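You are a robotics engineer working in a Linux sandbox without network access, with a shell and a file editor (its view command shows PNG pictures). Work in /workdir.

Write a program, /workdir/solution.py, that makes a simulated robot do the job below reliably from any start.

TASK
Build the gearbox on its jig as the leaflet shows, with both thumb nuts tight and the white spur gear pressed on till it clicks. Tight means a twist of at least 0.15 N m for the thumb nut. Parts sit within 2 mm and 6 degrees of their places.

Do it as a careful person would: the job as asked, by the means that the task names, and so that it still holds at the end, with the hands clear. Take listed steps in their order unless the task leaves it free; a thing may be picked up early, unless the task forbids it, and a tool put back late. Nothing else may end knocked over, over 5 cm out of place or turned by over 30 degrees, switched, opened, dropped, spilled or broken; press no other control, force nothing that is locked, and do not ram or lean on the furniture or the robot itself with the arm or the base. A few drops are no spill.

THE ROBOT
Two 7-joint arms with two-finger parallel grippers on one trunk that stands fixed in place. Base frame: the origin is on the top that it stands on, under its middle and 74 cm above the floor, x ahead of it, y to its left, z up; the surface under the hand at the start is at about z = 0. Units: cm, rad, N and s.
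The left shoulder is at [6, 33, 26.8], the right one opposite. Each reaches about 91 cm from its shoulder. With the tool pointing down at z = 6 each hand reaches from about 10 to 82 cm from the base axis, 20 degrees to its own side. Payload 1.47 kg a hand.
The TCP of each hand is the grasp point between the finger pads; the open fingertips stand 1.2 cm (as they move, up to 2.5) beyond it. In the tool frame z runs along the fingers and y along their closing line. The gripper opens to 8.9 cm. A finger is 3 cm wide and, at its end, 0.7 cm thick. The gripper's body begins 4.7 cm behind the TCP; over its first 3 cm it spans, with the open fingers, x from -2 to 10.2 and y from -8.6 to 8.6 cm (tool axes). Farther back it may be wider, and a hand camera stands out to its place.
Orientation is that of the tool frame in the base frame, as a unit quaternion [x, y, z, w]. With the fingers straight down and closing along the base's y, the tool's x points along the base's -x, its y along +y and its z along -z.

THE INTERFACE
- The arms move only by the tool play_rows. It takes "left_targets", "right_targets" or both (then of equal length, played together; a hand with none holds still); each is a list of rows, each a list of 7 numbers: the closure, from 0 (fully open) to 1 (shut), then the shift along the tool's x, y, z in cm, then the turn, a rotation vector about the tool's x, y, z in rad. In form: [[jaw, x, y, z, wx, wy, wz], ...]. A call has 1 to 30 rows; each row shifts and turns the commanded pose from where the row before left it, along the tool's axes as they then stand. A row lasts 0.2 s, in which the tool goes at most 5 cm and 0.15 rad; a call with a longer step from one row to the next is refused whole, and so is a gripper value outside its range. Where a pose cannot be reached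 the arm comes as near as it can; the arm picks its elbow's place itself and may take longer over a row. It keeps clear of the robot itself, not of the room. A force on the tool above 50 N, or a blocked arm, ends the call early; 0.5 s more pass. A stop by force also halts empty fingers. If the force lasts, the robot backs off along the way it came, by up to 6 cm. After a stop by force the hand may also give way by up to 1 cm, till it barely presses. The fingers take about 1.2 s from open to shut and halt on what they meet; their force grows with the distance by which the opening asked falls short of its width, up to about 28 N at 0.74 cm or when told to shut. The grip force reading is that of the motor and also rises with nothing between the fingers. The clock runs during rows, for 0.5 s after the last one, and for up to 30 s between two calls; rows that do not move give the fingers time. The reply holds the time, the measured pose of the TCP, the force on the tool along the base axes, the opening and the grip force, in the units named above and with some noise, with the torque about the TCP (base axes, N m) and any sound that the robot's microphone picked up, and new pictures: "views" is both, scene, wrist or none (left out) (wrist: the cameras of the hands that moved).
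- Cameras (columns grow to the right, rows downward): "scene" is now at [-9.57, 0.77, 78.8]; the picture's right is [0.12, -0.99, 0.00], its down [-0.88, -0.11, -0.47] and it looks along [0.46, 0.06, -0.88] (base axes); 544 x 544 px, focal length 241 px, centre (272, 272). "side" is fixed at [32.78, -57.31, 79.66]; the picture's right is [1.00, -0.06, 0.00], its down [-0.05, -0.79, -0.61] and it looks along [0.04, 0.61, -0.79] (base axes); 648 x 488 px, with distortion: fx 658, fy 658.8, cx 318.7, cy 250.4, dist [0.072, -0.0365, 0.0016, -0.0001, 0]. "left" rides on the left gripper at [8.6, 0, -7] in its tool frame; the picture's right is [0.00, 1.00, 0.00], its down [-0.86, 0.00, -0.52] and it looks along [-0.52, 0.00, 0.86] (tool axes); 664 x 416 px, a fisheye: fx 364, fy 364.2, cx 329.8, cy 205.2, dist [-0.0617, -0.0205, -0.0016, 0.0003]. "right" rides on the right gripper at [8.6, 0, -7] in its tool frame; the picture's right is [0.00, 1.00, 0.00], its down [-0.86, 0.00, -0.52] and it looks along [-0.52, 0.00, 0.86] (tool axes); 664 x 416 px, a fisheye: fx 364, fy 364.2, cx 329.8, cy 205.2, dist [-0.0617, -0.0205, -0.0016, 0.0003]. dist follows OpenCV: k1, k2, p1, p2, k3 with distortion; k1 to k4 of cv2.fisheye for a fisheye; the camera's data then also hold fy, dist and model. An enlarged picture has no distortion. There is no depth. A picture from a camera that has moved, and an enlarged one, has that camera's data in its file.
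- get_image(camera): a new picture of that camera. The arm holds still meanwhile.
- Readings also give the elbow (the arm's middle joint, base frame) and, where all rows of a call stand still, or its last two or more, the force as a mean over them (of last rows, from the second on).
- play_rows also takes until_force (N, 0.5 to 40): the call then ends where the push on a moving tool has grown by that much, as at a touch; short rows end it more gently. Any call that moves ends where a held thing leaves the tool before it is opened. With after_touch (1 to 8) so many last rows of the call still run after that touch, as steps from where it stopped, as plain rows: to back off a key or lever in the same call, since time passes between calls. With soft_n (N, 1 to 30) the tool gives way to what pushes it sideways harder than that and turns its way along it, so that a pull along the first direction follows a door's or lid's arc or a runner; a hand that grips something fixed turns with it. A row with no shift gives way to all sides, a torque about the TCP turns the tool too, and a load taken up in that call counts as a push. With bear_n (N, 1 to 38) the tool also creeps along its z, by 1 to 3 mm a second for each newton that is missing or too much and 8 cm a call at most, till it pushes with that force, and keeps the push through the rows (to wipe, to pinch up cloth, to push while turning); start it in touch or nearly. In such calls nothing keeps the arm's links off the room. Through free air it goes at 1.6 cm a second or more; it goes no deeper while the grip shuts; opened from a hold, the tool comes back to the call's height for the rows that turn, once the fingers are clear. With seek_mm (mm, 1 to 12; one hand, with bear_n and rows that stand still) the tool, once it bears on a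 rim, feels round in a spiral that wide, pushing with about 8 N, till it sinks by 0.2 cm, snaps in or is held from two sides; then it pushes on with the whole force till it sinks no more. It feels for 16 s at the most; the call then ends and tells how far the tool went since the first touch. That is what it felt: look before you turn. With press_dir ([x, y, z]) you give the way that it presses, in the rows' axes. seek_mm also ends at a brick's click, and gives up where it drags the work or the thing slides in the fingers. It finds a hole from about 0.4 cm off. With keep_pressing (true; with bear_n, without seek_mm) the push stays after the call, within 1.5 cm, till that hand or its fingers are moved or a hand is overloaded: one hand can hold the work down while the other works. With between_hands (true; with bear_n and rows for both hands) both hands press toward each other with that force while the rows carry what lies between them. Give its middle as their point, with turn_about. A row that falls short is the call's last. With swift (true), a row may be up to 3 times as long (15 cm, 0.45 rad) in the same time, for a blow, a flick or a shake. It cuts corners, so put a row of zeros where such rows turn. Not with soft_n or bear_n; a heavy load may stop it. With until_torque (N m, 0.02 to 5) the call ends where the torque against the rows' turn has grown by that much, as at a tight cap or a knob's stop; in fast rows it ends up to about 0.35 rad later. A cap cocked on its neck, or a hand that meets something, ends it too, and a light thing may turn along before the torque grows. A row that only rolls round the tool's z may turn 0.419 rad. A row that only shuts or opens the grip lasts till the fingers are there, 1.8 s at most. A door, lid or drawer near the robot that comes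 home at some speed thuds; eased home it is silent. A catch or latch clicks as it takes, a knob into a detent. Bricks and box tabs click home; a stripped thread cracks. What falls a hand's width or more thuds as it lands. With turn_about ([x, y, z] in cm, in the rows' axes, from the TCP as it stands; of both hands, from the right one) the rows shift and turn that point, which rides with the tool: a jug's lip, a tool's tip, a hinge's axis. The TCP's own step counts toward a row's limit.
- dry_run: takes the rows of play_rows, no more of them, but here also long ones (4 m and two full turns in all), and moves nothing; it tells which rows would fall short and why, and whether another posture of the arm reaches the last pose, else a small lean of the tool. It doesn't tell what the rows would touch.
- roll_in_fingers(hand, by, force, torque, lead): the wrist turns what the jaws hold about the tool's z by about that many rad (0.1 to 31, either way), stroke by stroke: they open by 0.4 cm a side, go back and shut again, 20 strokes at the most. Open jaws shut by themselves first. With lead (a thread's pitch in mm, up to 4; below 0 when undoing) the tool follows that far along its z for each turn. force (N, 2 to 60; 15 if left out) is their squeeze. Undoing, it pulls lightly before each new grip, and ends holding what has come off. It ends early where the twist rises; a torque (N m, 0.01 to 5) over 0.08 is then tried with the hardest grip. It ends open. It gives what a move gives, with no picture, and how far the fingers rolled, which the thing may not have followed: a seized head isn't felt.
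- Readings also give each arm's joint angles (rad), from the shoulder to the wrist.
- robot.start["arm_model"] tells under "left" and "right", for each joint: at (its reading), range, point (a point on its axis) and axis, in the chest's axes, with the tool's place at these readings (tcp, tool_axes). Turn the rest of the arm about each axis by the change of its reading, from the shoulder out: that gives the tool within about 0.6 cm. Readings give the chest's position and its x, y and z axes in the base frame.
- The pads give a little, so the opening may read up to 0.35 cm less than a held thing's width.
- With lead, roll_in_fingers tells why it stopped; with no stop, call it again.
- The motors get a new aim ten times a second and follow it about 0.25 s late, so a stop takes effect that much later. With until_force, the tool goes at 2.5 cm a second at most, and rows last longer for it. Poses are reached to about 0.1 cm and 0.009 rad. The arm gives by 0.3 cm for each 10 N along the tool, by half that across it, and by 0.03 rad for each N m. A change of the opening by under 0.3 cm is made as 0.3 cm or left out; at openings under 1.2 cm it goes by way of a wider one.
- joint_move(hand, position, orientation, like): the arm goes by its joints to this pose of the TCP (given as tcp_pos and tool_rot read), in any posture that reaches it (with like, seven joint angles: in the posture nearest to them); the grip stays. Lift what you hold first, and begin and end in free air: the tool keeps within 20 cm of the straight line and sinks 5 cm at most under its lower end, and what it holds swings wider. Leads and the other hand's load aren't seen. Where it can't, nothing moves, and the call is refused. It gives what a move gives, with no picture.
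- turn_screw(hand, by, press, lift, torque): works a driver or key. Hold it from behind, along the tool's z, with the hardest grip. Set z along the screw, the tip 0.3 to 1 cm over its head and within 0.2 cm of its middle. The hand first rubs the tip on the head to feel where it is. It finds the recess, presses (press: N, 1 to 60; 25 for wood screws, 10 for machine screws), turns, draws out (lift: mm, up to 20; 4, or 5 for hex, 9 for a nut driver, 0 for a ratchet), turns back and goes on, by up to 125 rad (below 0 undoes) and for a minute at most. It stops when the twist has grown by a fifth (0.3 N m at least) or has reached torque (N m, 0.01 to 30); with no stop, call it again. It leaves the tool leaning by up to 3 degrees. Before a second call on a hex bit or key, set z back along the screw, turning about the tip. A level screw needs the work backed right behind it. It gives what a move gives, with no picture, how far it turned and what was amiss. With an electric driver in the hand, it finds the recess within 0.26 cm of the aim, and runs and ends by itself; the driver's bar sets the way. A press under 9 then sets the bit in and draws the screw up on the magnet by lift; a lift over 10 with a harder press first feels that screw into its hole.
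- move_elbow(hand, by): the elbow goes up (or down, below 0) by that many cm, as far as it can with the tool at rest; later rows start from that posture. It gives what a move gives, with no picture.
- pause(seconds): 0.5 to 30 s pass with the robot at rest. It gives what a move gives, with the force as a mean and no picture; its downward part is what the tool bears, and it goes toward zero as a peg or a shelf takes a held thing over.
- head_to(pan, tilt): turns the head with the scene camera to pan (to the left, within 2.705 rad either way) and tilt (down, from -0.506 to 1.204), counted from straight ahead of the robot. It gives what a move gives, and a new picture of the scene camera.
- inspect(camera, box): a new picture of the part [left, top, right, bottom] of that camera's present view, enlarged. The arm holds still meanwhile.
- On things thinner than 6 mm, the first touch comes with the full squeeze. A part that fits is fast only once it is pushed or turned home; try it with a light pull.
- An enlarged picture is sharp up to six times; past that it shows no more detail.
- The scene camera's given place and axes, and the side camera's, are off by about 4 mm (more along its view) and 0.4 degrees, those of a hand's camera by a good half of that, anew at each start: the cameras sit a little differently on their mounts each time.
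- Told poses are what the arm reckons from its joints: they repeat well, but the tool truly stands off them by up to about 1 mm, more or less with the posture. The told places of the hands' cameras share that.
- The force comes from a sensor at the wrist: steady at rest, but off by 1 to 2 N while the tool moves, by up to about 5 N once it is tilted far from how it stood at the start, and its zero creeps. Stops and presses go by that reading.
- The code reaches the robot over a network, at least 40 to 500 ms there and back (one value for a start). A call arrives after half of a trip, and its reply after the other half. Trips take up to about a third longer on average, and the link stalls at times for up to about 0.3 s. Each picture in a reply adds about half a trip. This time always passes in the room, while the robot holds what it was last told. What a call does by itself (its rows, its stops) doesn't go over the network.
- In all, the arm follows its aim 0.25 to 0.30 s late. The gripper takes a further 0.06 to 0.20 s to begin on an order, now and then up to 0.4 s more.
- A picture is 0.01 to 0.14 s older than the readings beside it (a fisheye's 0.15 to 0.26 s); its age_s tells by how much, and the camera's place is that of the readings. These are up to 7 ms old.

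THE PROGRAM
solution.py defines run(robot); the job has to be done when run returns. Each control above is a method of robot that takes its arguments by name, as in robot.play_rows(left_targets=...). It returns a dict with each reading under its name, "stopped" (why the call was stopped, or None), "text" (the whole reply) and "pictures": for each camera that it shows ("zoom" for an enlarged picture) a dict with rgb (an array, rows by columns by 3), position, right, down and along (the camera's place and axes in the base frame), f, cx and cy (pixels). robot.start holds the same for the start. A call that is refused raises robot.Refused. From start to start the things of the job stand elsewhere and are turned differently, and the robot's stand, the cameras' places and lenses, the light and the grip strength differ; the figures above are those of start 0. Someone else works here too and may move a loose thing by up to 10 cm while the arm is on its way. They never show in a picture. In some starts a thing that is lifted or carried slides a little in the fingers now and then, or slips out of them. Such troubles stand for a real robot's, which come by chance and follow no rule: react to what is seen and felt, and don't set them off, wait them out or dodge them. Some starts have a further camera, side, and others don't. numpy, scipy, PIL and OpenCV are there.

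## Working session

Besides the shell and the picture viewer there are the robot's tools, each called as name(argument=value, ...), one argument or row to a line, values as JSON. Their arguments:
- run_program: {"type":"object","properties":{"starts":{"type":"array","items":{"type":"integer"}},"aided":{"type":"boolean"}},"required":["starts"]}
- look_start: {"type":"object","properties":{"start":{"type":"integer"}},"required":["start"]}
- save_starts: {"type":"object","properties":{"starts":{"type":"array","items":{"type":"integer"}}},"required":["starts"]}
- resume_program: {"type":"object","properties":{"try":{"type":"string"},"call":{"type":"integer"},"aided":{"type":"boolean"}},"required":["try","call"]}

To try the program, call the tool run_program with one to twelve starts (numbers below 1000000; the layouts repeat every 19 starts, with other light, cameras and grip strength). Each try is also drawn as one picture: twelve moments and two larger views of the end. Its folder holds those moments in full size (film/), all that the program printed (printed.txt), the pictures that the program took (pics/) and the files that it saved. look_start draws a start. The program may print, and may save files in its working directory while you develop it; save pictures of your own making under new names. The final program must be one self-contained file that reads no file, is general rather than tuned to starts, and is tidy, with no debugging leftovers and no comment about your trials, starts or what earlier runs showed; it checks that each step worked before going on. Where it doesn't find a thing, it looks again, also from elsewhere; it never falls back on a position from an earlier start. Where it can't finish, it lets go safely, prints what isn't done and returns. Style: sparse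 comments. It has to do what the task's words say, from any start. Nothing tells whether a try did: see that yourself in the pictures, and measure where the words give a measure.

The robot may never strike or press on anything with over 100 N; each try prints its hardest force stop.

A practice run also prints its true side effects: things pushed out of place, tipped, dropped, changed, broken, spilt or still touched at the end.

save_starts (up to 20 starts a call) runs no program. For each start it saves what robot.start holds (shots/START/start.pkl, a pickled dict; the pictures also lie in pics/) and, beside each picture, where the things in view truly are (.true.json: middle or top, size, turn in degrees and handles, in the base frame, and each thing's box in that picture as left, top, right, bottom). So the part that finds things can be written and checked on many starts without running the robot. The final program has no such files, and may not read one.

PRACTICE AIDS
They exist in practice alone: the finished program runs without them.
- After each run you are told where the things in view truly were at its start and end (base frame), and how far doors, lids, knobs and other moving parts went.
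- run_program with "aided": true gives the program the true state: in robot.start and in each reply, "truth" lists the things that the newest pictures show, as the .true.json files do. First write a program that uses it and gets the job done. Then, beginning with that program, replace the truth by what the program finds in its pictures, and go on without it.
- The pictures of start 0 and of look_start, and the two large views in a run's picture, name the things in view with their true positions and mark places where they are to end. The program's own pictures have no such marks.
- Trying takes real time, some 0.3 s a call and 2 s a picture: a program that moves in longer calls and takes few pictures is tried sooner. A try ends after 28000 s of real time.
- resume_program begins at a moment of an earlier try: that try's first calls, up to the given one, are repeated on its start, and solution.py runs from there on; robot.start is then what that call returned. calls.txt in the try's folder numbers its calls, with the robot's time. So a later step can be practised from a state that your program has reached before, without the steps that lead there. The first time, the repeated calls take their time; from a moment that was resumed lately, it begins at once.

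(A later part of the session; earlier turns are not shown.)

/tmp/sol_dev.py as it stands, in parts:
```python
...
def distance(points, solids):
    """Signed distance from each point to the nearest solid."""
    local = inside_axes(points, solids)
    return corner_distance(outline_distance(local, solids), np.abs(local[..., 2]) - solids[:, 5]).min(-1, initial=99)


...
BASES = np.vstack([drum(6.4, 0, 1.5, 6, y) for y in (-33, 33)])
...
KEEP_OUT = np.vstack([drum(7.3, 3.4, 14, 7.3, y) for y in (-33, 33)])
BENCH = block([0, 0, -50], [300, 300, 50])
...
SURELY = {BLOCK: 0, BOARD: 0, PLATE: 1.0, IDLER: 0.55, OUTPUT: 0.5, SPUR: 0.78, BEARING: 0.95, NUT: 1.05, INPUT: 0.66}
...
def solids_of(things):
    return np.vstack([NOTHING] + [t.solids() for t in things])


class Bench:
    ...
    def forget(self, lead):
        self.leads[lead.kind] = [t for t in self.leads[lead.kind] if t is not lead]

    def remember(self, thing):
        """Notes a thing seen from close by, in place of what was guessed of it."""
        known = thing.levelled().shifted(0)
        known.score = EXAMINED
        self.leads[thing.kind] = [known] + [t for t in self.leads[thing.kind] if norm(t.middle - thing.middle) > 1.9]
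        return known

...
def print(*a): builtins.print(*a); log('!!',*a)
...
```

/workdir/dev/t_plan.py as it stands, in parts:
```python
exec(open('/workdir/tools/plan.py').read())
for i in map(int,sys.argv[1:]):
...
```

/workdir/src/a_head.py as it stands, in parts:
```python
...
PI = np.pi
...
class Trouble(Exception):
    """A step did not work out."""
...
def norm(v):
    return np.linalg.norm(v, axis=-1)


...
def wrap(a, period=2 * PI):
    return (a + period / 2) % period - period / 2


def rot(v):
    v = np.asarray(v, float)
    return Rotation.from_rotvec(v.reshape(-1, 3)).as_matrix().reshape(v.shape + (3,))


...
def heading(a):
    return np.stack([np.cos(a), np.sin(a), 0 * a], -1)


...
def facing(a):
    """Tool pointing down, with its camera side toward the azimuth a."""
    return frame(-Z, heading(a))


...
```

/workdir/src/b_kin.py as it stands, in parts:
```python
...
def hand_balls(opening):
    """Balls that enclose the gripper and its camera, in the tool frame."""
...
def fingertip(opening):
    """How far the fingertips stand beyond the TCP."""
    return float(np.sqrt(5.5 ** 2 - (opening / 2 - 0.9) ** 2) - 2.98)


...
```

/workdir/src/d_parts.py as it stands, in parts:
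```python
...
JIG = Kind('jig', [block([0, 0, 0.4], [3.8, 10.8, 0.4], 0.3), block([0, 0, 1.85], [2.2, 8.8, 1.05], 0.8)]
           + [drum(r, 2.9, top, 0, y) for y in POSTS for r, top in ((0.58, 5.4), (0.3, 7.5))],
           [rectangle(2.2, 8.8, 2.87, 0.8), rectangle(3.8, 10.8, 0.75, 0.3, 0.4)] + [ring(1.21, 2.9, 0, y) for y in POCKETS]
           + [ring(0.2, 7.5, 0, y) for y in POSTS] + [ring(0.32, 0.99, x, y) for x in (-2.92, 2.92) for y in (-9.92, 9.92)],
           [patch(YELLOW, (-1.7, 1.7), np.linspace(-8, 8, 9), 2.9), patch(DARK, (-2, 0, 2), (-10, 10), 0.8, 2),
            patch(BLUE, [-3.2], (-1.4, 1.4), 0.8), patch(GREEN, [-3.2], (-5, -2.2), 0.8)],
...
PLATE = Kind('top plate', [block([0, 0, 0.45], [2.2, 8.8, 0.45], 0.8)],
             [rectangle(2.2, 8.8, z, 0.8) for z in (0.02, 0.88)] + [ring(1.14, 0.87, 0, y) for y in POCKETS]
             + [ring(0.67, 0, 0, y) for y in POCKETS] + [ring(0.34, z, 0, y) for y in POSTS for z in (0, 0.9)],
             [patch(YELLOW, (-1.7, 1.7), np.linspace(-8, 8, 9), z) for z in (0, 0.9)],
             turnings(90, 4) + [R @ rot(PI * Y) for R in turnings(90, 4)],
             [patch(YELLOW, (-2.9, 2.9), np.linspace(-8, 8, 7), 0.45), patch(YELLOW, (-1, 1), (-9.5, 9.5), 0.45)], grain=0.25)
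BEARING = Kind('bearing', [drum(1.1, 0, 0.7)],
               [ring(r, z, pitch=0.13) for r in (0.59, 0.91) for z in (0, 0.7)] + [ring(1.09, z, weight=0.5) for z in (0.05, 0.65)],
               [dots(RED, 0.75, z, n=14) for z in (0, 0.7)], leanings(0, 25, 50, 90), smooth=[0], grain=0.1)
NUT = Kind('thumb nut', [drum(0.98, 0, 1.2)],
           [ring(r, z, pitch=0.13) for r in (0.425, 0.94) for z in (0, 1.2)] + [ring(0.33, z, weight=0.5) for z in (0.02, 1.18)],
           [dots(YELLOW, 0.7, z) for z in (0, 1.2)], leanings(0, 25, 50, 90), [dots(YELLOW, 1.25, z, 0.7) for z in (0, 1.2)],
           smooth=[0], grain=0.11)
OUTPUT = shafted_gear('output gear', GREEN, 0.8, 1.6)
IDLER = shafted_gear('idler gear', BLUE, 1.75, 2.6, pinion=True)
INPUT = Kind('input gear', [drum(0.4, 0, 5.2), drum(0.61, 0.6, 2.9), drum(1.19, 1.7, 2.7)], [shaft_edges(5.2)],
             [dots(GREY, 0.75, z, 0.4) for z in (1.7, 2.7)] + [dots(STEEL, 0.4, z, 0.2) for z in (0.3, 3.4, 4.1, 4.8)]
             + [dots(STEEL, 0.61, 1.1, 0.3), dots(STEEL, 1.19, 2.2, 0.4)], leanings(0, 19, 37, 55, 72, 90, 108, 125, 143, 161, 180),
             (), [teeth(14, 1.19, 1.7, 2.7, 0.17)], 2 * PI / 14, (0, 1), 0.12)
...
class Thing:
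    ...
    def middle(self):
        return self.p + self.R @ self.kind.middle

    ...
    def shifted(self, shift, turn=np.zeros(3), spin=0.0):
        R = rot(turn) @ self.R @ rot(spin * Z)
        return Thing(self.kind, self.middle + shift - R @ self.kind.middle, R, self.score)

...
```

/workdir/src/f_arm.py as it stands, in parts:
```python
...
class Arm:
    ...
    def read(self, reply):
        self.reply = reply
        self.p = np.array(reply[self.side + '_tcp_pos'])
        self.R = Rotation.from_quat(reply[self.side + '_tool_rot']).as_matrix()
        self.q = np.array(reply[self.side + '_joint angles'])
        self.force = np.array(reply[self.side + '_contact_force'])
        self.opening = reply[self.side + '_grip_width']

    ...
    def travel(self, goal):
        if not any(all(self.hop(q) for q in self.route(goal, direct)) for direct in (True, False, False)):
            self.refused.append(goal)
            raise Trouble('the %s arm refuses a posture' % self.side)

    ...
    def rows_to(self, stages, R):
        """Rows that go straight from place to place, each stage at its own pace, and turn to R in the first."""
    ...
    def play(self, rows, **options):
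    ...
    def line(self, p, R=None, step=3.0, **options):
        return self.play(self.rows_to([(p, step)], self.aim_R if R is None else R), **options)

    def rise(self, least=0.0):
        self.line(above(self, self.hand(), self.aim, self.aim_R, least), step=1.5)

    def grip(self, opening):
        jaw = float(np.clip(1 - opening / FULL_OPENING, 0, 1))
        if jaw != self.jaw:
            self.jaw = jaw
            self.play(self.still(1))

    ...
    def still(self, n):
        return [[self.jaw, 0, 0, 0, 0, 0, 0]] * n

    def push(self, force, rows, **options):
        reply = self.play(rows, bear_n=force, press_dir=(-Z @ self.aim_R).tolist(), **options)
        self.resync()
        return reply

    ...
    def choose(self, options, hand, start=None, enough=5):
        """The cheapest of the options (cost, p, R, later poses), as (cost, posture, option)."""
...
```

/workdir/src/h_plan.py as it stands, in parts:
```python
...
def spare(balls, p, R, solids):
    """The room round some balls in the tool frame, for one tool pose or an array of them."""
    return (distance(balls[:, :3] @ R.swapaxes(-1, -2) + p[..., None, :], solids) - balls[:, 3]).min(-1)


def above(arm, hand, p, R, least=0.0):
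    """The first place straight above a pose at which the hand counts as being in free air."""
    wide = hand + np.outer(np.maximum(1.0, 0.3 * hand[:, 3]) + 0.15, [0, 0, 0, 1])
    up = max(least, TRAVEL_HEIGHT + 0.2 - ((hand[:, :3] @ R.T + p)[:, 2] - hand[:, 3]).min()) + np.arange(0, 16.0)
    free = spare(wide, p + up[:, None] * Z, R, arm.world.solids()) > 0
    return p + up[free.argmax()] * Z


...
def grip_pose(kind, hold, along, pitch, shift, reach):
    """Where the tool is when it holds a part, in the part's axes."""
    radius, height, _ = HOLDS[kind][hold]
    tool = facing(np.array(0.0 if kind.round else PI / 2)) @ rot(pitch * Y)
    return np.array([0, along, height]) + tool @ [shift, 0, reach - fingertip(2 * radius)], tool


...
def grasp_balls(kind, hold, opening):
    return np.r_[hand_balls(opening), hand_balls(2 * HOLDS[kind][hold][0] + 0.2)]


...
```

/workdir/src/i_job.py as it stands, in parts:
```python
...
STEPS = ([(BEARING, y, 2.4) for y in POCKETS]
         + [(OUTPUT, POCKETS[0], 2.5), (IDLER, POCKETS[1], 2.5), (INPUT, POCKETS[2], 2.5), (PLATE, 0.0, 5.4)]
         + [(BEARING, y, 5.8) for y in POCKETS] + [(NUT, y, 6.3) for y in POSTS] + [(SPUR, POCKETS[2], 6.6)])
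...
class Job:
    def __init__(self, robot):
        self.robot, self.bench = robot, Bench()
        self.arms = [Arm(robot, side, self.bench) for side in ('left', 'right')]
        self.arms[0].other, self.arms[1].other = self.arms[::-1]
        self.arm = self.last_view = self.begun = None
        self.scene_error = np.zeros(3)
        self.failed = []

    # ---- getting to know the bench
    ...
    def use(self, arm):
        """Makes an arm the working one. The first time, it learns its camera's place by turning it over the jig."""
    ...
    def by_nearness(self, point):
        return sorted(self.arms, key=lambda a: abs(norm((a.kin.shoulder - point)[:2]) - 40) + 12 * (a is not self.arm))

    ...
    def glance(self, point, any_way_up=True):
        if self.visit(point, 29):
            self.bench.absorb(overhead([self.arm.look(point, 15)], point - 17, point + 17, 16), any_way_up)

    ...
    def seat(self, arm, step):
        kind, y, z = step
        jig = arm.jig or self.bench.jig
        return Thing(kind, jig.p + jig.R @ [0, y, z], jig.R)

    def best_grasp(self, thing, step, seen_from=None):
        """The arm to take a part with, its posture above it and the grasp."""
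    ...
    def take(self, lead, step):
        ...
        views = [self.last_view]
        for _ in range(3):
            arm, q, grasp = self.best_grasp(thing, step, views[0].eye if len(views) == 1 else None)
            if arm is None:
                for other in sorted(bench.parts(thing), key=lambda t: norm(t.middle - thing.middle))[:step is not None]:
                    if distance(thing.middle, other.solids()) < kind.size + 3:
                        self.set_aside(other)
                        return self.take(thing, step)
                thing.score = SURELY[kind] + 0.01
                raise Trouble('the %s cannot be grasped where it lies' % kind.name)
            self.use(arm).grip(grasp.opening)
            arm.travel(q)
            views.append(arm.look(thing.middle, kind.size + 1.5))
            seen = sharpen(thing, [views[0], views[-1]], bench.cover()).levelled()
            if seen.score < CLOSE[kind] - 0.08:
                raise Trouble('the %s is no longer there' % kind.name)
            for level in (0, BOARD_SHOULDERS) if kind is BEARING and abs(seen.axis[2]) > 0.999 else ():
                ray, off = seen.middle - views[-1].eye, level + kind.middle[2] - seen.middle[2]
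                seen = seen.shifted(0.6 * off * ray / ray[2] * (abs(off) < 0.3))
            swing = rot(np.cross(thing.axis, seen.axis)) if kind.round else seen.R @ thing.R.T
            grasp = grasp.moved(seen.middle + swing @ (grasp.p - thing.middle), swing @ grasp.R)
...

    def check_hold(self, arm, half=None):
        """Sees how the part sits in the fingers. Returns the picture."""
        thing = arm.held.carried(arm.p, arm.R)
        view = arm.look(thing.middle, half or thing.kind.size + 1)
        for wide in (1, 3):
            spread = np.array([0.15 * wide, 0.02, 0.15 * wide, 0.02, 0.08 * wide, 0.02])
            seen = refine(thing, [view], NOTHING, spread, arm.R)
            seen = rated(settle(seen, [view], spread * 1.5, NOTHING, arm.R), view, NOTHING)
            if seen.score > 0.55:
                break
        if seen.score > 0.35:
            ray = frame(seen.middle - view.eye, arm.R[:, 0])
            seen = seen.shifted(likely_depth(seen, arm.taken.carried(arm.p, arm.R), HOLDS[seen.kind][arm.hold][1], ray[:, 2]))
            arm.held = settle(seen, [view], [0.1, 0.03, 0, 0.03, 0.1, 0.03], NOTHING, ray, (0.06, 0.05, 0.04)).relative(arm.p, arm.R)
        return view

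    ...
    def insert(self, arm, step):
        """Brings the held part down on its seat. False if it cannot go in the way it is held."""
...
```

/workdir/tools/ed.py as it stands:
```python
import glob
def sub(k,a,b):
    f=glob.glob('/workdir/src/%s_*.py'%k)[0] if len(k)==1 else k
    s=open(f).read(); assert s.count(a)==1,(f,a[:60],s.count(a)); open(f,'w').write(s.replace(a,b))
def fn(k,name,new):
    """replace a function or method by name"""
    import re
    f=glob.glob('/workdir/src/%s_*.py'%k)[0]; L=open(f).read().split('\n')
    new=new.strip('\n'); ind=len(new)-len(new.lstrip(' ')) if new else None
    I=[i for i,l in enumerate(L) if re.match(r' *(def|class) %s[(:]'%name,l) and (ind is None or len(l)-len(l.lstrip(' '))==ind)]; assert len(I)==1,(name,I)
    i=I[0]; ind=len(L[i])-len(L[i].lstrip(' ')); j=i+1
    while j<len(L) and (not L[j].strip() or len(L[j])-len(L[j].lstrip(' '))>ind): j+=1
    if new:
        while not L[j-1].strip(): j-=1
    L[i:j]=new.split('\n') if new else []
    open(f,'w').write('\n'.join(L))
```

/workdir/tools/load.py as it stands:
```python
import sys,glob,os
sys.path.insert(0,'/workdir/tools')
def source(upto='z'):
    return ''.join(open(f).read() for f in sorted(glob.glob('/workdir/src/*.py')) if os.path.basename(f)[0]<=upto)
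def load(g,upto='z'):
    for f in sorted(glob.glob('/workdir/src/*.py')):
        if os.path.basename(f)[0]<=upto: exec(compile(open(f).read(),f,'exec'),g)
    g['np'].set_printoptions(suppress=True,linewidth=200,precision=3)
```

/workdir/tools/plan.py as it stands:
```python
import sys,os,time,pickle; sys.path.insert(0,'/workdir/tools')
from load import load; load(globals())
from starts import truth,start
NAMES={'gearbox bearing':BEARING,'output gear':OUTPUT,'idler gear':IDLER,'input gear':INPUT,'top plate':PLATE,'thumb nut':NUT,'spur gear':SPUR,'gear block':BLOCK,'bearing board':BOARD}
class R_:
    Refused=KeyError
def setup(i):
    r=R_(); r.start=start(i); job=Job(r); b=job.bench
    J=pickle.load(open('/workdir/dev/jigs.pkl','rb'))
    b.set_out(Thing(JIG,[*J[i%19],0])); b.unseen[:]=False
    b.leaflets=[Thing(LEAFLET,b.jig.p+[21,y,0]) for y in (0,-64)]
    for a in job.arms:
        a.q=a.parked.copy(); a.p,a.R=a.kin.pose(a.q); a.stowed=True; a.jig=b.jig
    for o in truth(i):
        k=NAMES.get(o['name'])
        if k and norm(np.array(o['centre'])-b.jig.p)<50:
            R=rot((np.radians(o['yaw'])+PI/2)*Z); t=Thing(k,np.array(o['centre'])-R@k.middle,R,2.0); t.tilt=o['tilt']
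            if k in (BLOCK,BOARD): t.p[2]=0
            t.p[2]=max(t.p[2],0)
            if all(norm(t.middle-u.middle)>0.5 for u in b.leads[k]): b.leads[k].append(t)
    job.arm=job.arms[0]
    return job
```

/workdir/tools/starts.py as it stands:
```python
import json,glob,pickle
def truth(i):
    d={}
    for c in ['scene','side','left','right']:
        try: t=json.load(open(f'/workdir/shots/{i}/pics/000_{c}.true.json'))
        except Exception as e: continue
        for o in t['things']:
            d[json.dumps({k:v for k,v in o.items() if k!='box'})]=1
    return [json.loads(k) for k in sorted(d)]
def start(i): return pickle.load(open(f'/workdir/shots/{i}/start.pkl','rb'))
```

```bash
cd /workdir && cat > /tmp/d.py <<'EOF'
exec(open('/workdir/tools/plan.py').read())
jig=Thing(JIG,[24.5,31,0]); thing=Thing(NUT,[15.1,30.6,0])
rng=np.random.default_rng(0)
for nb in (0,11):
  built=[Thing(k,jig.p+[0,y,z]) for k,y,z in STEPS[:nb]]
  solids=np.r_[BASES,solids_of([jig]+built),KEEP_OUT]
  print('built',nb)
  for opening in (0,2.5,5,8.8):
    balls=hand_balls(opening); tip=[k for k in range(len(balls)) if balls[k,3]<0.43]
    n=30000; tl=rng.random(n)*1.25; az=rng.random(n)*2*PI; R=rot(tl[:,None]*heading(az+PI/2))@facing(rng.random(n)*2*PI)
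    C=balls[:,:3]@R.swapaxes(1,2); low=(C[...,2]-balls[:,3]).argmin(1); ok=np.isin(low,tip); R,C,low,tl,az=R[ok],C[ok],low[ok],tl[ok],az[ok]
    C=C-C[np.arange(len(C)),low][:,None]
    out=[]
    for d in list(np.radians(np.arange(-150,91,30)))+[None]:
        at=thing.p+(1.62*Z if d is None else -1.5*heading(np.array(d))+0.9*Z)
        s=(distance(C+at,solids)-balls[:,3]).min(1)
        c=np.argsort(-s)[:1500]; s=s[c]
        if d is not None:
            s=np.minimum(s,(distance(C[c]+at,thing.solids())-balls[:,3]).min(1)*10+0.3)
            for L in (1.5,3,4.5): s=np.minimum(s,(distance(C[c]+at+L*heading(np.array(d)),solids)-balls[:,3]).min(1))
        k=c[s.argmax()]; out.append('%s:%.1f(t%.1f a%.0f)'%('top' if d is None else '%.0f'%np.degrees(d),s.max(),tl[k],np.degrees(wrap(az[k]))))
    print(opening,*out)
  best=[]
  for roll in (0,0.15,0.3,0.45):
    b=(-9,)
    for sg in (1,-1):
     for pitch in (-0.8,-0.7,-0.6,-0.5,-0.4,-0.3,0.6,0.75,0.9,1.05):
      for shift in (0,0.4,0.8):
        tcp,tool=grip_pose(NUT,0,0,pitch,shift*np.sign(pitch),0.25); Q=rot(sg*roll*np.cross(tool[:,1],Z)); c=np.array([0,0,0.85]); tcp,tool=c+Q@(tcp+0.1*Z-c),Q@tool
        upright=rot(np.arange(0,2*PI,PI/45)[:,None]*Z); R,p=upright@tool,thing.p+upright@tcp; balls=grasp_balls(NUT,0,2.66+roll)
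        if spare(balls,p[0],R[0],BENCH)<0.04: continue
        s=spare(balls,p,R,solids); k=s.argmax()
        if s[k]>b[0]: b=(s[k],sg*roll,pitch,shift,np.degrees(np.arctan2(-R[k][1,2],-R[k][0,2])))
    print('roll',np.round(b,2))
EOF
time OMP_NUM_THREADS=1 python3 /tmp/d.py
```

```text
built 0
0 -150:-0.1(t1.1 a-86) -120:0.3(t0.6 a-56) -90:0.5(t0.7 a-1) -60:-0.3(t0.7 a-1) -30:-1.0(t0.7 a3) 0:-0.9(t0.8 a-60) 30:-0.4(t0.7 a-21) 60:0.2(t0.6 a-0) 90:0.5(t0.7 a9) top:0.7(t1.0 a-90)
2.5 -150:-0.8(t1.0 a-82) -120:-0.2(t0.8 a8) -90:-0.3(t0.9 a12) -60:-0.8(t0.8 a32) -30:-0.8(t0.9 a24) 0:-0.6(t1.2 a-85) 30:-0.6(t1.1 a-87) 60:-0.2(t0.9 a-76) 90:-0.4(t0.9 a-77) top:0.0(t0.8 a-92)
5 -150:-0.8(t1.1 a7) -120:-0.2(t0.9 a9) -90:-0.3(t0.9 a17) -60:-0.5(t1.0 a17) -30:-0.7(t1.1 a-94) 0:-0.5(t1.1 a-98) 30:-0.5(t0.9 a-30) 60:-0.4(t0.9 a-33) 90:-0.2(t0.9 a14) top:-0.1(t0.9 a56)
8.8 -150:-0.7(t1.0 a-50) -120:-0.4(t1.0 a24) -90:-0.3(t1.0 a-15) -60:-0.2(t1.0 a33) -30:-0.4(t1.0 a37) 0:-0.8(t0.9 a-63) 30:-0.2(t0.9 a-46) 60:-0.2(t0.9 a-46) 90:-0.3(t0.9 a-46) top:0.1(t1.1 a-59)
roll [-0.24  0.   -0.6   0.4  -0.  ]
roll [-0.3   0.15  0.75  0.8  -1.11]
roll [-9]
roll [-9]
built 11
0 -150:-0.2(t1.1 a-84) -120:-0.3(t0.6 a-65) -90:-0.6(t0.5 a-61) -60:-1.1(t0.7 a-60) -30:-1.1(t1.1 a-86) 0:-1.0(t1.1 a-86) 30:-0.8(t0.8 a-71) 60:-0.6(t0.6 a-50) 90:-0.4(t1.0 a-85) top:0.7(t0.9 a-88)
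2.5 -150:-1.0(t1.1 a-78) -120:-0.9(t0.7 a-79) -90:-1.0(t0.7 a-61) -60:-1.1(t0.6 a-5) -30:-1.1(t1.0 a-86) 0:-0.9(t1.1 a-78) 30:-0.9(t1.1 a-103) 60:-0.8(t0.9 a-94) 90:-0.5(t0.9 a-77) top:-0.0(t1.1 a-91)
5 -150:-1.0(t0.8 a-52) -120:-0.9(t0.7 a-80) -90:-1.1(t0.7 a-64) -60:-1.1(t0.7 a21) -30:-0.7(t1.1 a-92) 0:-0.7(t1.1 a-92) 30:-0.9(t1.1 a-99) 60:-1.0(t1.0 a-94) 90:-0.7(t1.0 a-81) top:-0.1(t0.9 a60)
8.8 -150:-0.9(t1.1 a-56) -120:-0.6(t0.7 a-38) -90:-1.1(t0.9 a-18) -60:-1.1(t0.8 a-9) -30:-1.2(t0.8 a-64) 0:-1.0(t1.2 a-107) 30:-1.1(t0.7 a-45) 60:-1.1(t1.2 a-94) 90:-1.2(t0.7 a-69) top:-0.1(t1.1 a-64)
roll [ -0.34   0.    -0.7    0.4  -60.  ]
roll [ -0.39  -0.15  -0.7    0.8  -62.06]
roll [-9]
roll [-9]
real	2m32.212s
user	1m37.040s
sys	0m55.122s
```

```bash
cd /workdir && cat > /tmp/edit4.py <<'EOF'
import sys; sys.path.insert(0,'/workdir/tools')
from ed import *
open('/workdir/src/h_plan.py','a').write('''

def plan_drag(arm, thing, length=4.5):
    """How the tips of the shut fingers can draw a part toward more room, as (cost, posture, option)."""
    clutter, hand, balls = arm.world.clutter(thing.middle, 24, thing), hand_balls(0), thing.balls()
    beside = clutter[distance(thing.middle * [1, 1, 0] - 5 * Z, clutter) > 0] if False else clutter[clutter[:, 2] > 0]
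    top = np.r_[thing.middle[:2], (balls[:, 2] + balls[:, 3]).max()]
    options = []
    for a in np.arange(48) * PI / 24:
        pull = length * heading(a)
        room = distance(thing.middle + pull, beside)
        if room < distance(thing.middle, beside) + 1 or spare(balls, np.linspace(0.3 * pull, pull, 4), np.eye(3), beside).min() < 0:
            continue
        for pitch in (0.4, 0.65, 0.9, 1.05, -0.4, -0.65):
            R = facing(a + PI * (pitch > 0)) @ rot(pitch * Y)
            p = top - 0.3 * heading(a) - R @ [-1.5 * np.sign(pitch), 0, fingertip(0)]
            clear = spare(hand, p + np.linspace(0, 1.3, 6)[:, None] * pull + np.array([0, 0.6])[:, None, None] * Z, R, beside).min()
            high = above(arm, hand, p + pull, R)
            if clear > 0.1 and spare(hand, np.linspace(p + pull, high, 6), R, clutter).min() > 0.1:
                options.append((max(6 - room, 0) + 3 * max(0.6 - clear, 0), high, R, [(p + pull, R), (p, R)]))
    return arm.choose(options, hand)
'''.replace("clutter[distance(thing.middle * [1, 1, 0] - 5 * Z, clutter) > 0] if False else ",""))
sub('i',"""                thing.score = SURELY[kind] + 0.01
                raise Trouble('the %s cannot be grasped where it lies' % kind.name)""","""                thing.score = SURELY[kind] + 0.01
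                if any(norm(place - thing.middle) < 1.5 for place in self.awkward):
                    self.drag(thing)
                self.awkward.append(thing.middle)
                raise Trouble('the %s could not be grasped where it lay' % kind.name)""")
sub('i',"        self.failed = []\n","        self.failed, self.awkward = [], []\n")
sub('i',"""    def check_hold(self""",'''    def drag(self, thing):
        """Draws a part out of a tight place with the fingertips on its top."""
        for arm in self.by_nearness(thing.middle):
            _, q, option = plan_drag(arm, thing)
            if q is not None:
                (end, R), (start, _) = option[3]
                self.use(arm).grip(0)
                arm.travel(q)
                arm.play(arm.rows_to([(end + 0.6 * Z, 0.5), (start + 0.6 * Z, 0.3), (start - 0.4 * Z, 0.1)], R), until_force=4)
                if norm(arm.p - start) < 0.5:
                    arm.push(5, arm.still(4) + arm.rows_to([(arm.aim + end - start, 0.25)], R))
                arm.line(end + 0.6 * Z, step=0.5)
                arm.rise()
                return self.glance(thing.middle + end - start)

    def check_hold(self''')
EOF
python3 /tmp/edit4.py; grep -n "def wall" -A4 src/c_solid.py; cat > /tmp/d.py <<'EOF'
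exec(open('/workdir/tools/plan.py').read())
job=setup(1); b=job.bench
nut=min(b.leads[NUT],key=lambda t:t.p[0])
b.built=[job.seat(job.arm,s) for s in STEPS[:11]]
for k in (BEARING,OUTPUT,IDLER,INPUT,PLATE): b.leads[k]=[]
for a in job.arms:
    t=time.time(); c,q,o=plan_drag(a,nut); print(a.side,c,q,o and (o[0],o[1],o[2][:,2],o[2][:,0],[x[0] for x in o[3]]),time.time()-t)
b.forget(nut); n2=b.remember(nut.shifted([0,-4.5,0])); print(job.best_grasp(n2,STEPS[11])[2].__dict__)
EOF
OMP_NUM_THREADS=1 python3 /tmp/d.py
```

```text
69:def wall(point, normal):
70-    """The half space behind a plane."""
71-    return block(np.asarray(point) - 100 * normal, [400, 400, 100], 0, frame(normal, normal[[1, 2, 0]] + 0.1))
left inf None None 0.06633424758911133
right inf None None 0.06604266166687012
{'hold': 0, 'opening': 3.36, 'direct': True, 'p': array([15.761, 25.484,  2.886]), 'R': array([[ 0.674, -0.682, -0.285],
       [-0.628, -0.731,  0.266],
       [-0.389,  0.   , -0.921]]), 'back': 2.5, 'near': array([16.473, 24.82 ,  5.189]), 'exit': array([15.761, 25.484,  5.886])}
```

```bash
cd /workdir && cat >> /tmp/d.py <<'EOF'
thing=nut; b.forget(n2); arm=job.arms[0]
clutter, hand, balls = arm.world.clutter(thing.middle, 24, thing), hand_balls(0), thing.balls()
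beside = clutter[clutter[:, 2] > -10]; top = np.r_[thing.middle[:2], (balls[:, 2] + balls[:, 3]).max()]; print(top,distance(thing.middle,beside),balls)
for a in np.radians([-105,-97.5,-90,-82.5,-75]):
    pull=4.5*heading(a); print(distance(thing.middle+pull,beside),spare(balls, np.linspace(0.3 * pull, pull, 4), np.eye(3), beside).min(),end=' ')
    for pitch in (0.65,0.9,1.05,-0.65):
        R = facing(a + PI * (pitch > 0)) @ rot(pitch * Y)
        p = top - 0.3 * heading(a) - R @ [-1.5 * np.sign(pitch), 0, fingertip(0)]
        print(np.round(spare(hand, p + np.linspace(0, 1.3, 3)[:, None] * pull, R, beside),1),end=' ')
    print()
EOF
OMP_NUM_THREADS=1 python3 /tmp/d.py | tail -12
```

```text
 [15.113 30.22   0.6    0.6  ]
 [15.301 30.278  0.6    0.6  ]
 [15.436 30.422  0.6    0.6  ]
 [15.48  30.613  0.6    0.6  ]
 [15.422 30.801  0.6    0.6  ]
 [15.278 30.936  0.6    0.6  ]
 [15.087 30.98   0.6    0.6  ]]
3.5380469616253967 2.2723596674539746 [-3.3 -1.1  0.3] [-2.  -0.1  1.3] [-1.6  0.3  1.5] [-3.3 -1.1  1.1] 
3.8586384159198506 2.3151625683731334 [-2.6 -0.4  0.5] [-1.5  0.4  1.8] [-1.   0.5  2. ] [-2.6 -0.4  1.5] 
4.187669825865251 2.3648822807169423 [-1.9 -0.1  0.8] [-1.   0.6  2.3] [-0.4  0.8  2.5] [-1.9  0.2  1.9] 
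4.510688986657103 2.4191810963942446 [-1.5 -0.   1.1] [-0.4  0.8  2.1] [-0.3  0.7  2.4] [-1.5  0.5  2. ] 
4.435314297038656 2.4755641454323287 [-1.1 -0.   1.1] [-0.5 -0.   0.8] [-0.5 -0.6  1.1] [-1.1  0.6  1.1] 
```

```bash
cd /workdir && wc -l src/* && cat tools/build.sh && cat src/a_head* && cat src/h_plan*
```

```text
    64 src/a_head.py
   117 src/b_kin.py
    71 src/c_solid.py
   217 src/d_parts.py
   361 src/e_vision.py
   283 src/f_arm.py
   131 src/g_bench.py
   174 src/h_plan.py
   562 src/i_job.py
  1980 total
#!/bin/bash
# build.sh [final | extra files]
cd /workdir
if [ "$1" = final ]; then cat src/*.py > solution.py; else cat src/*.py dev/dbg.py dev/trace.py "$@" > solution.py; fi
python3 -m pyflakes solution.py 2>/dev/null | head; python3 -c "
import time; t=time.time(); s=open('/workdir/solution.py').read().replace(\"open('log.txt', 'w')\",'None'); exec(s); print('ok',len(s.split(chr(10))),'lines %.1fs'%(time.time()-t))"
"""Builds the gearbox on its jig. Lengths are in cm, angles in rad."""
from contextlib import suppress

import cv2
import numpy as np
from scipy import ndimage
from scipy.spatial.transform import Rotation

PI = np.pi
X, Y, Z = np.eye(3)


class Trouble(Exception):
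    """A step did not work out."""


def unit(v):
    return v / np.maximum(np.linalg.norm(v, axis=-1, keepdims=True), 1e-9)


def norm(v):
    return np.linalg.norm(v, axis=-1)


def dot(a, b):
    return (a * b).sum(-1)


def wrap(a, period=2 * PI):
    return (a + period / 2) % period - period / 2


def rot(v):
    v = np.asarray(v, float)
    return Rotation.from_rotvec(v.reshape(-1, 3)).as_matrix().reshape(v.shape + (3,))


def rotvec(R):
    return Rotation.from_matrix(R).as_rotvec()


def heading(a):
    return np.stack([np.cos(a), np.sin(a), 0 * a], -1)


def frame(z, x):
    """Axes with the given z, and x as near the given one as can be."""
    z, x = np.broadcast_arrays(unit(z), x)
    y = unit(np.cross(z, x))
    return np.stack([np.cross(y, z), y, z], -1)


def facing(a):
    """Tool pointing down, with its camera side toward the azimuth a."""
    return frame(-Z, heading(a))


def tilt_of(axis):
    return float(np.arccos(np.clip(axis[2], -1, 1)))


def chain(a, b, n, r):
    """Balls (x, y, z, radius) in a row."""
    return np.c_[np.linspace(a, b, n), np.full(n, r)]


# ---------------------------------------------------------------- planning grasps

# Where a part can be held: radius, height on its axis, and how far the fingertips reach past that point.
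# It goes into the gearbox by the first hold; the second serves to turn it upright.
HOLDS = {BEARING: [(1.1, 0.5, 0.32)], NUT: [(0.98, 0.75, 0.45)], PLATE: [(2.2, 0.55, 0.3)],
         OUTPUT: [(0.4, 3.6, 0.5), (2.69, 1.2, 0.5)], IDLER: [(0.4, 3.6, 0.5), (2.69, 2.2, 0.5)],
         INPUT: [(0.4, 4.1, 0.8), (1.19, 2.2, 0.5)], SPUR: [(0.85, 1.15, 0.4), (2.36, 0.3, 0.25)]}
# How far above its seat a part first meets the gearbox, and how far above it the fingers can let go.
ENTRY = {BEARING: 0.5, OUTPUT: 0.6, IDLER: 0.9, INPUT: 0.9, PLATE: 2.3, NUT: 1.2, SPUR: 1.1}
LET_GO = {BEARING: 0.4, OUTPUT: 0, IDLER: 0, INPUT: 0, PLATE: 0, NUT: 0.6, SPUR: 0.1}
OVER_GEARBOX = 9.4


def spare(balls, p, R, solids):
    """The room round some balls in the tool frame, for one tool pose or an array of them."""
    return (distance(balls[:, :3] @ R.swapaxes(-1, -2) + p[..., None, :], solids) - balls[:, 3]).min(-1)


def above(arm, hand, p, R, least=0.0):
    """The first place straight above a pose at which the hand counts as being in free air."""
    wide = hand + np.outer(np.maximum(1.0, 0.3 * hand[:, 3]) + 0.15, [0, 0, 0, 1])
    up = max(least, TRAVEL_HEIGHT + 0.2 - ((hand[:, :3] @ R.T + p)[:, 2] - hand[:, 3]).min()) + np.arange(0, 16.0)
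    free = spare(wide, p + up[:, None] * Z, R, arm.world.solids()) > 0
    return p + up[free.argmax()] * Z


def spins(kind):
    return rot(np.arange(0, 2 * PI, PI / 12 if kind.round else PI)[:, None] * Z)


def grip_pose(kind, hold, along, pitch, shift, reach):
    """Where the tool is when it holds a part, in the part's axes."""
    radius, height, _ = HOLDS[kind][hold]
    tool = facing(np.array(0.0 if kind.round else PI / 2)) @ rot(pitch * Y)
    return np.array([0, along, height]) + tool @ [shift, 0, reach - fingertip(2 * radius)], tool


def seatings(held, hold, seat, solids, slack=0.0):
    """Tool poses that put a held part on its seat with the hand clear, as (cost, p, R)."""
    kind, width = held.kind, 2 * HOLDS[held.kind][hold][0]
    if hold or tilt_of(-held.axis) > (0.14 if kind is SPUR else 0.9):
        return []
    R = seat.R @ spins(kind) @ held.R.T
    p = seat.p - R @ held.p
    balls = np.r_[hand_balls(width), hand_balls(width + 0.9)]
    room = spare(balls, p + (LET_GO[kind] + slack) * Z, R, solids)
    sideways = spare(balls, p + (LET_GO[kind] + 0.7) * Z, R, solids)
    return [(0.8 * max(0.5 - s, 0), *pose) for r, s, *pose in zip(room, sideways, p, R) if r > -0.04]


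def in_the_way(bench, seat):
    """Loose parts that keep a part or the hand from a seat."""
    held = Thing(seat.kind, np.zeros(3)).relative(*grip_pose(seat.kind, 0, 0, 0, 0, HOLDS[seat.kind][0][2]))
    return bench.over(seat.shifted(-0.5 * Z), 0.3) + [t for t in bench.parts() if not seatings(held, 0, seat, grown(t.solids(), 0.4))]


def plan_seating(arm, held, hold, seat, start=None, but=None, slack=0.0):
    hand = np.r_[hand_balls(2 * HOLDS[held.kind][hold][0]), held.balls()]
    options = [(cost, above(arm, hand, p, R, OVER_GEARBOX - seat.p[2]), R, [(p, R)])
               for cost, p, R in seatings(held, hold, seat, arm.world.clutter(seat.p, 16, but, 0.4), slack)]
    return arm.choose(options, hand, start)


def settings(held, hold):
    """Attitudes in which a held part can be set down on the bench, as (cost, tool axes, tool place over the spot)."""
    kind, balls = held.kind, hand_balls(2 * HOLDS[held.kind][hold][0] + 0.4)
    upright = held.R.T if kind not in (BEARING, NUT) or held.axis[2] < 0 else rot(PI * X) @ held.R.T
    for lean in np.arange(0, 2.7, 0.13):
        for sign in (1, -1):
            R = rot(sign * lean * upright[:, 1]) @ upright
            p = kind.depth(R @ held.R) * Z - R @ held.middle
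            if R[2, 2] < -0.35 and spare(balls, p, R, BENCH) > 0.1:
                return lean, p, R
    return None


def grips(kind):
    """Ways to take a part, as (cost, hold, place along it, pitch, shift along the tool's x, reach, opening)."""
    for hold, (radius, _, reach) in enumerate(HOLDS[kind]):
        for along in (0,) if kind.round else (0, -1.8, 1.8, -3.6, 3.6):
            for pitch in np.array([0, 0.2, 0.4, 0.6, 0.8, 1.05, 1.3, 1.6, 1.9] if kind.round else [0, 0.2, 0.4]):
                for sign in (1, -1) if pitch else (1,):
                    for shift in (0, -0.8, 0.8) if kind.round else (0,):
                        for less in (0, 0.25) if reach > 0.35 else (0,):
                            for gap in (1.4, 0.7):
                                cost = (2 * hold + 0.1 * abs(along) + 1.2 * pitch + 0.45 * abs(shift) + 1.6 * less
                                        + 0.5 * (1.4 - gap))
                                yield cost, hold, along, sign * pitch, shift, reach - less, 2 * radius + gap


class Grasp:
    """The hand comes in along its fingers from `near`. After a long way in, it also leaves that way."""

    def __init__(self, hold, opening, direct, p, R, back=2.5):
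        self.hold, self.opening, self.direct, self.p, self.R, self.back = hold, opening, direct, p, R, back
        self.near = p - back * R[:, 2]
        self.exit = self.near + Z if back > 2.5 else p + 3 * Z

    def moved(self, p, R):
        return Grasp(self.hold, self.opening, self.direct, p, R, self.back)

    def room(self, kind, solids):
        way = np.r_[np.linspace(self.p, self.near, int(self.back + 0.5)), np.linspace(self.p + Z, self.exit, 3),
                    [self.near + 2 * Z, self.near + 5 * Z, self.exit + 3 * Z]]
        return spare(grasp_balls(kind, self.hold, self.opening), way, self.R, solids).min()


def grasp_balls(kind, hold, opening):
    return np.r_[hand_balls(opening), hand_balls(2 * HOLDS[kind][hold][0] + 0.2)]


def plan_grasp(arm, thing, seat, failed=(), seen_from=None):
    """The best grasp of a part that is to go on its seat, or without a seat to be set down, as (cost, posture, grasp)."""
    kind, bench = thing.kind, arm.world
    clutter = bench.clutter(thing.middle, kind.size + 16, thing)
    at_seat = seat and bench.clutter(seat.p, 16, thing, 0.4)
    best, upright = (np.inf, None, None), thing.R @ spins(kind)
    for cost, hold, along, pitch, shift, reach, opening in sorted(grips(kind)):
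        if cost + 0.3 > best[0]:
            break
        tcp, tool = grip_pose(kind, hold, along, pitch, shift, reach)
        R, p, radius = upright @ tool, thing.p + upright @ tcp, HOLDS[kind][hold][0]
        balls, wider = grasp_balls(kind, hold, opening), kind.solids[kind.solids[:, 3] > radius + 0.01]
        usable = (R[:, 2, 2] < -0.35) & (spare(balls, p, R, clutter) > 0.04)
        if (not usable.any() or spare(balls, tcp, tool, kind.solids) < -0.02
                or spare(hand_balls(2 * radius), tcp, tool, wider) < 0.1 + 0.15 * abs(np.sin(pitch))):
            continue
        held = Thing(kind, np.zeros(3)).relative(tcp, tool)
        direct = seat is not None and bool(seatings(held, hold, seat, at_seat))
        if not direct:
            setting = settings(held, hold)
            if setting is None or setting[0] > max(tilt_of(thing.axis) - 0.4, 0.3):
                continue
            cost += 2.5 * (seat is not None) + 2 * setting[0]
        options, hand = [], hand_balls(opening)
        for k in np.nonzero(usable)[0] if cost + 0.3 < best[0] else ():
            extra = 0.7 * tilt_of(-R[k][:, 2]) ** 2 + 2 * abs(R[k][2, 1]) ** 2
            extra += sum(2 * np.exp(-norm(rotvec(f.R.T @ R[k])) ** 2 / 0.3) for f in failed if norm(f.p - p[k]) < 3)
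            ways = (Grasp(hold, opening, direct, p[k], R[k], back) for back in (2.5, 6) if cost + extra < best[0])
            grasp = next((g for g in ways if g.room(kind, clutter) > 0.04), None)
            if grasp is not None:
                extra += 2.5 * max(0.7 - grasp.moved(p[k] + 0.6 * Z, R[k]).room(kind, clutter), 0) + 0.1 * (grasp.back - 2.5)
                high = above(arm, hand, grasp.near, R[k])
                if seen_from is not None:
                    extra += max(0, 0.45 - norm(unit(high + R[k] @ CAMERA_PLACE - thing.middle) - unit(seen_from - thing.middle)))
                if cost + extra < best[0]:
                    options.append((cost + extra, high, R[k], [(grasp.near, R[k]), (p[k], R[k])], grasp))
        total, q, option = arm.choose(options, hand)
        if total < best[0]:
            best = total, q, option[4]
    return best


def plan_drag(arm, thing, length=4.5):
    """How the tips of the shut fingers can draw a part toward more room, as (cost, posture, option)."""
    clutter, hand, balls = arm.world.clutter(thing.middle, 24, thing), hand_balls(0), thing.balls()
    beside = clutter[clutter[:, 2] > 0]
    top = np.r_[thing.middle[:2], (balls[:, 2] + balls[:, 3]).max()]
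    options = []
    for a in np.arange(48) * PI / 24:
        pull = length * heading(a)
        room = distance(thing.middle + pull, beside)
        if room < distance(thing.middle, beside) + 1 or spare(balls, np.linspace(0.3 * pull, pull, 4), np.eye(3), beside).min() < 0:
            continue
        for pitch in (0.4, 0.65, 0.9, 1.05, -0.4, -0.65):
            R = facing(a + PI * (pitch > 0)) @ rot(pitch * Y)
            p = top - 0.3 * heading(a) - R @ [-1.5 * np.sign(pitch), 0, fingertip(0)]
            clear = spare(hand, p + np.linspace(0, 1.3, 6)[:, None] * pull + np.array([0, 0.6])[:, None, None] * Z, R, beside).min()
            high = above(arm, hand, p + pull, R)
            if clear > 0.1 and spare(hand, np.linspace(p + pull, high, 6), R, clutter).min() > 0.1:
                options.append((max(6 - room, 0) + 3 * max(0.6 - clear, 0), high, R, [(p + pull, R), (p, R)]))
    return arm.choose(options, hand)
```

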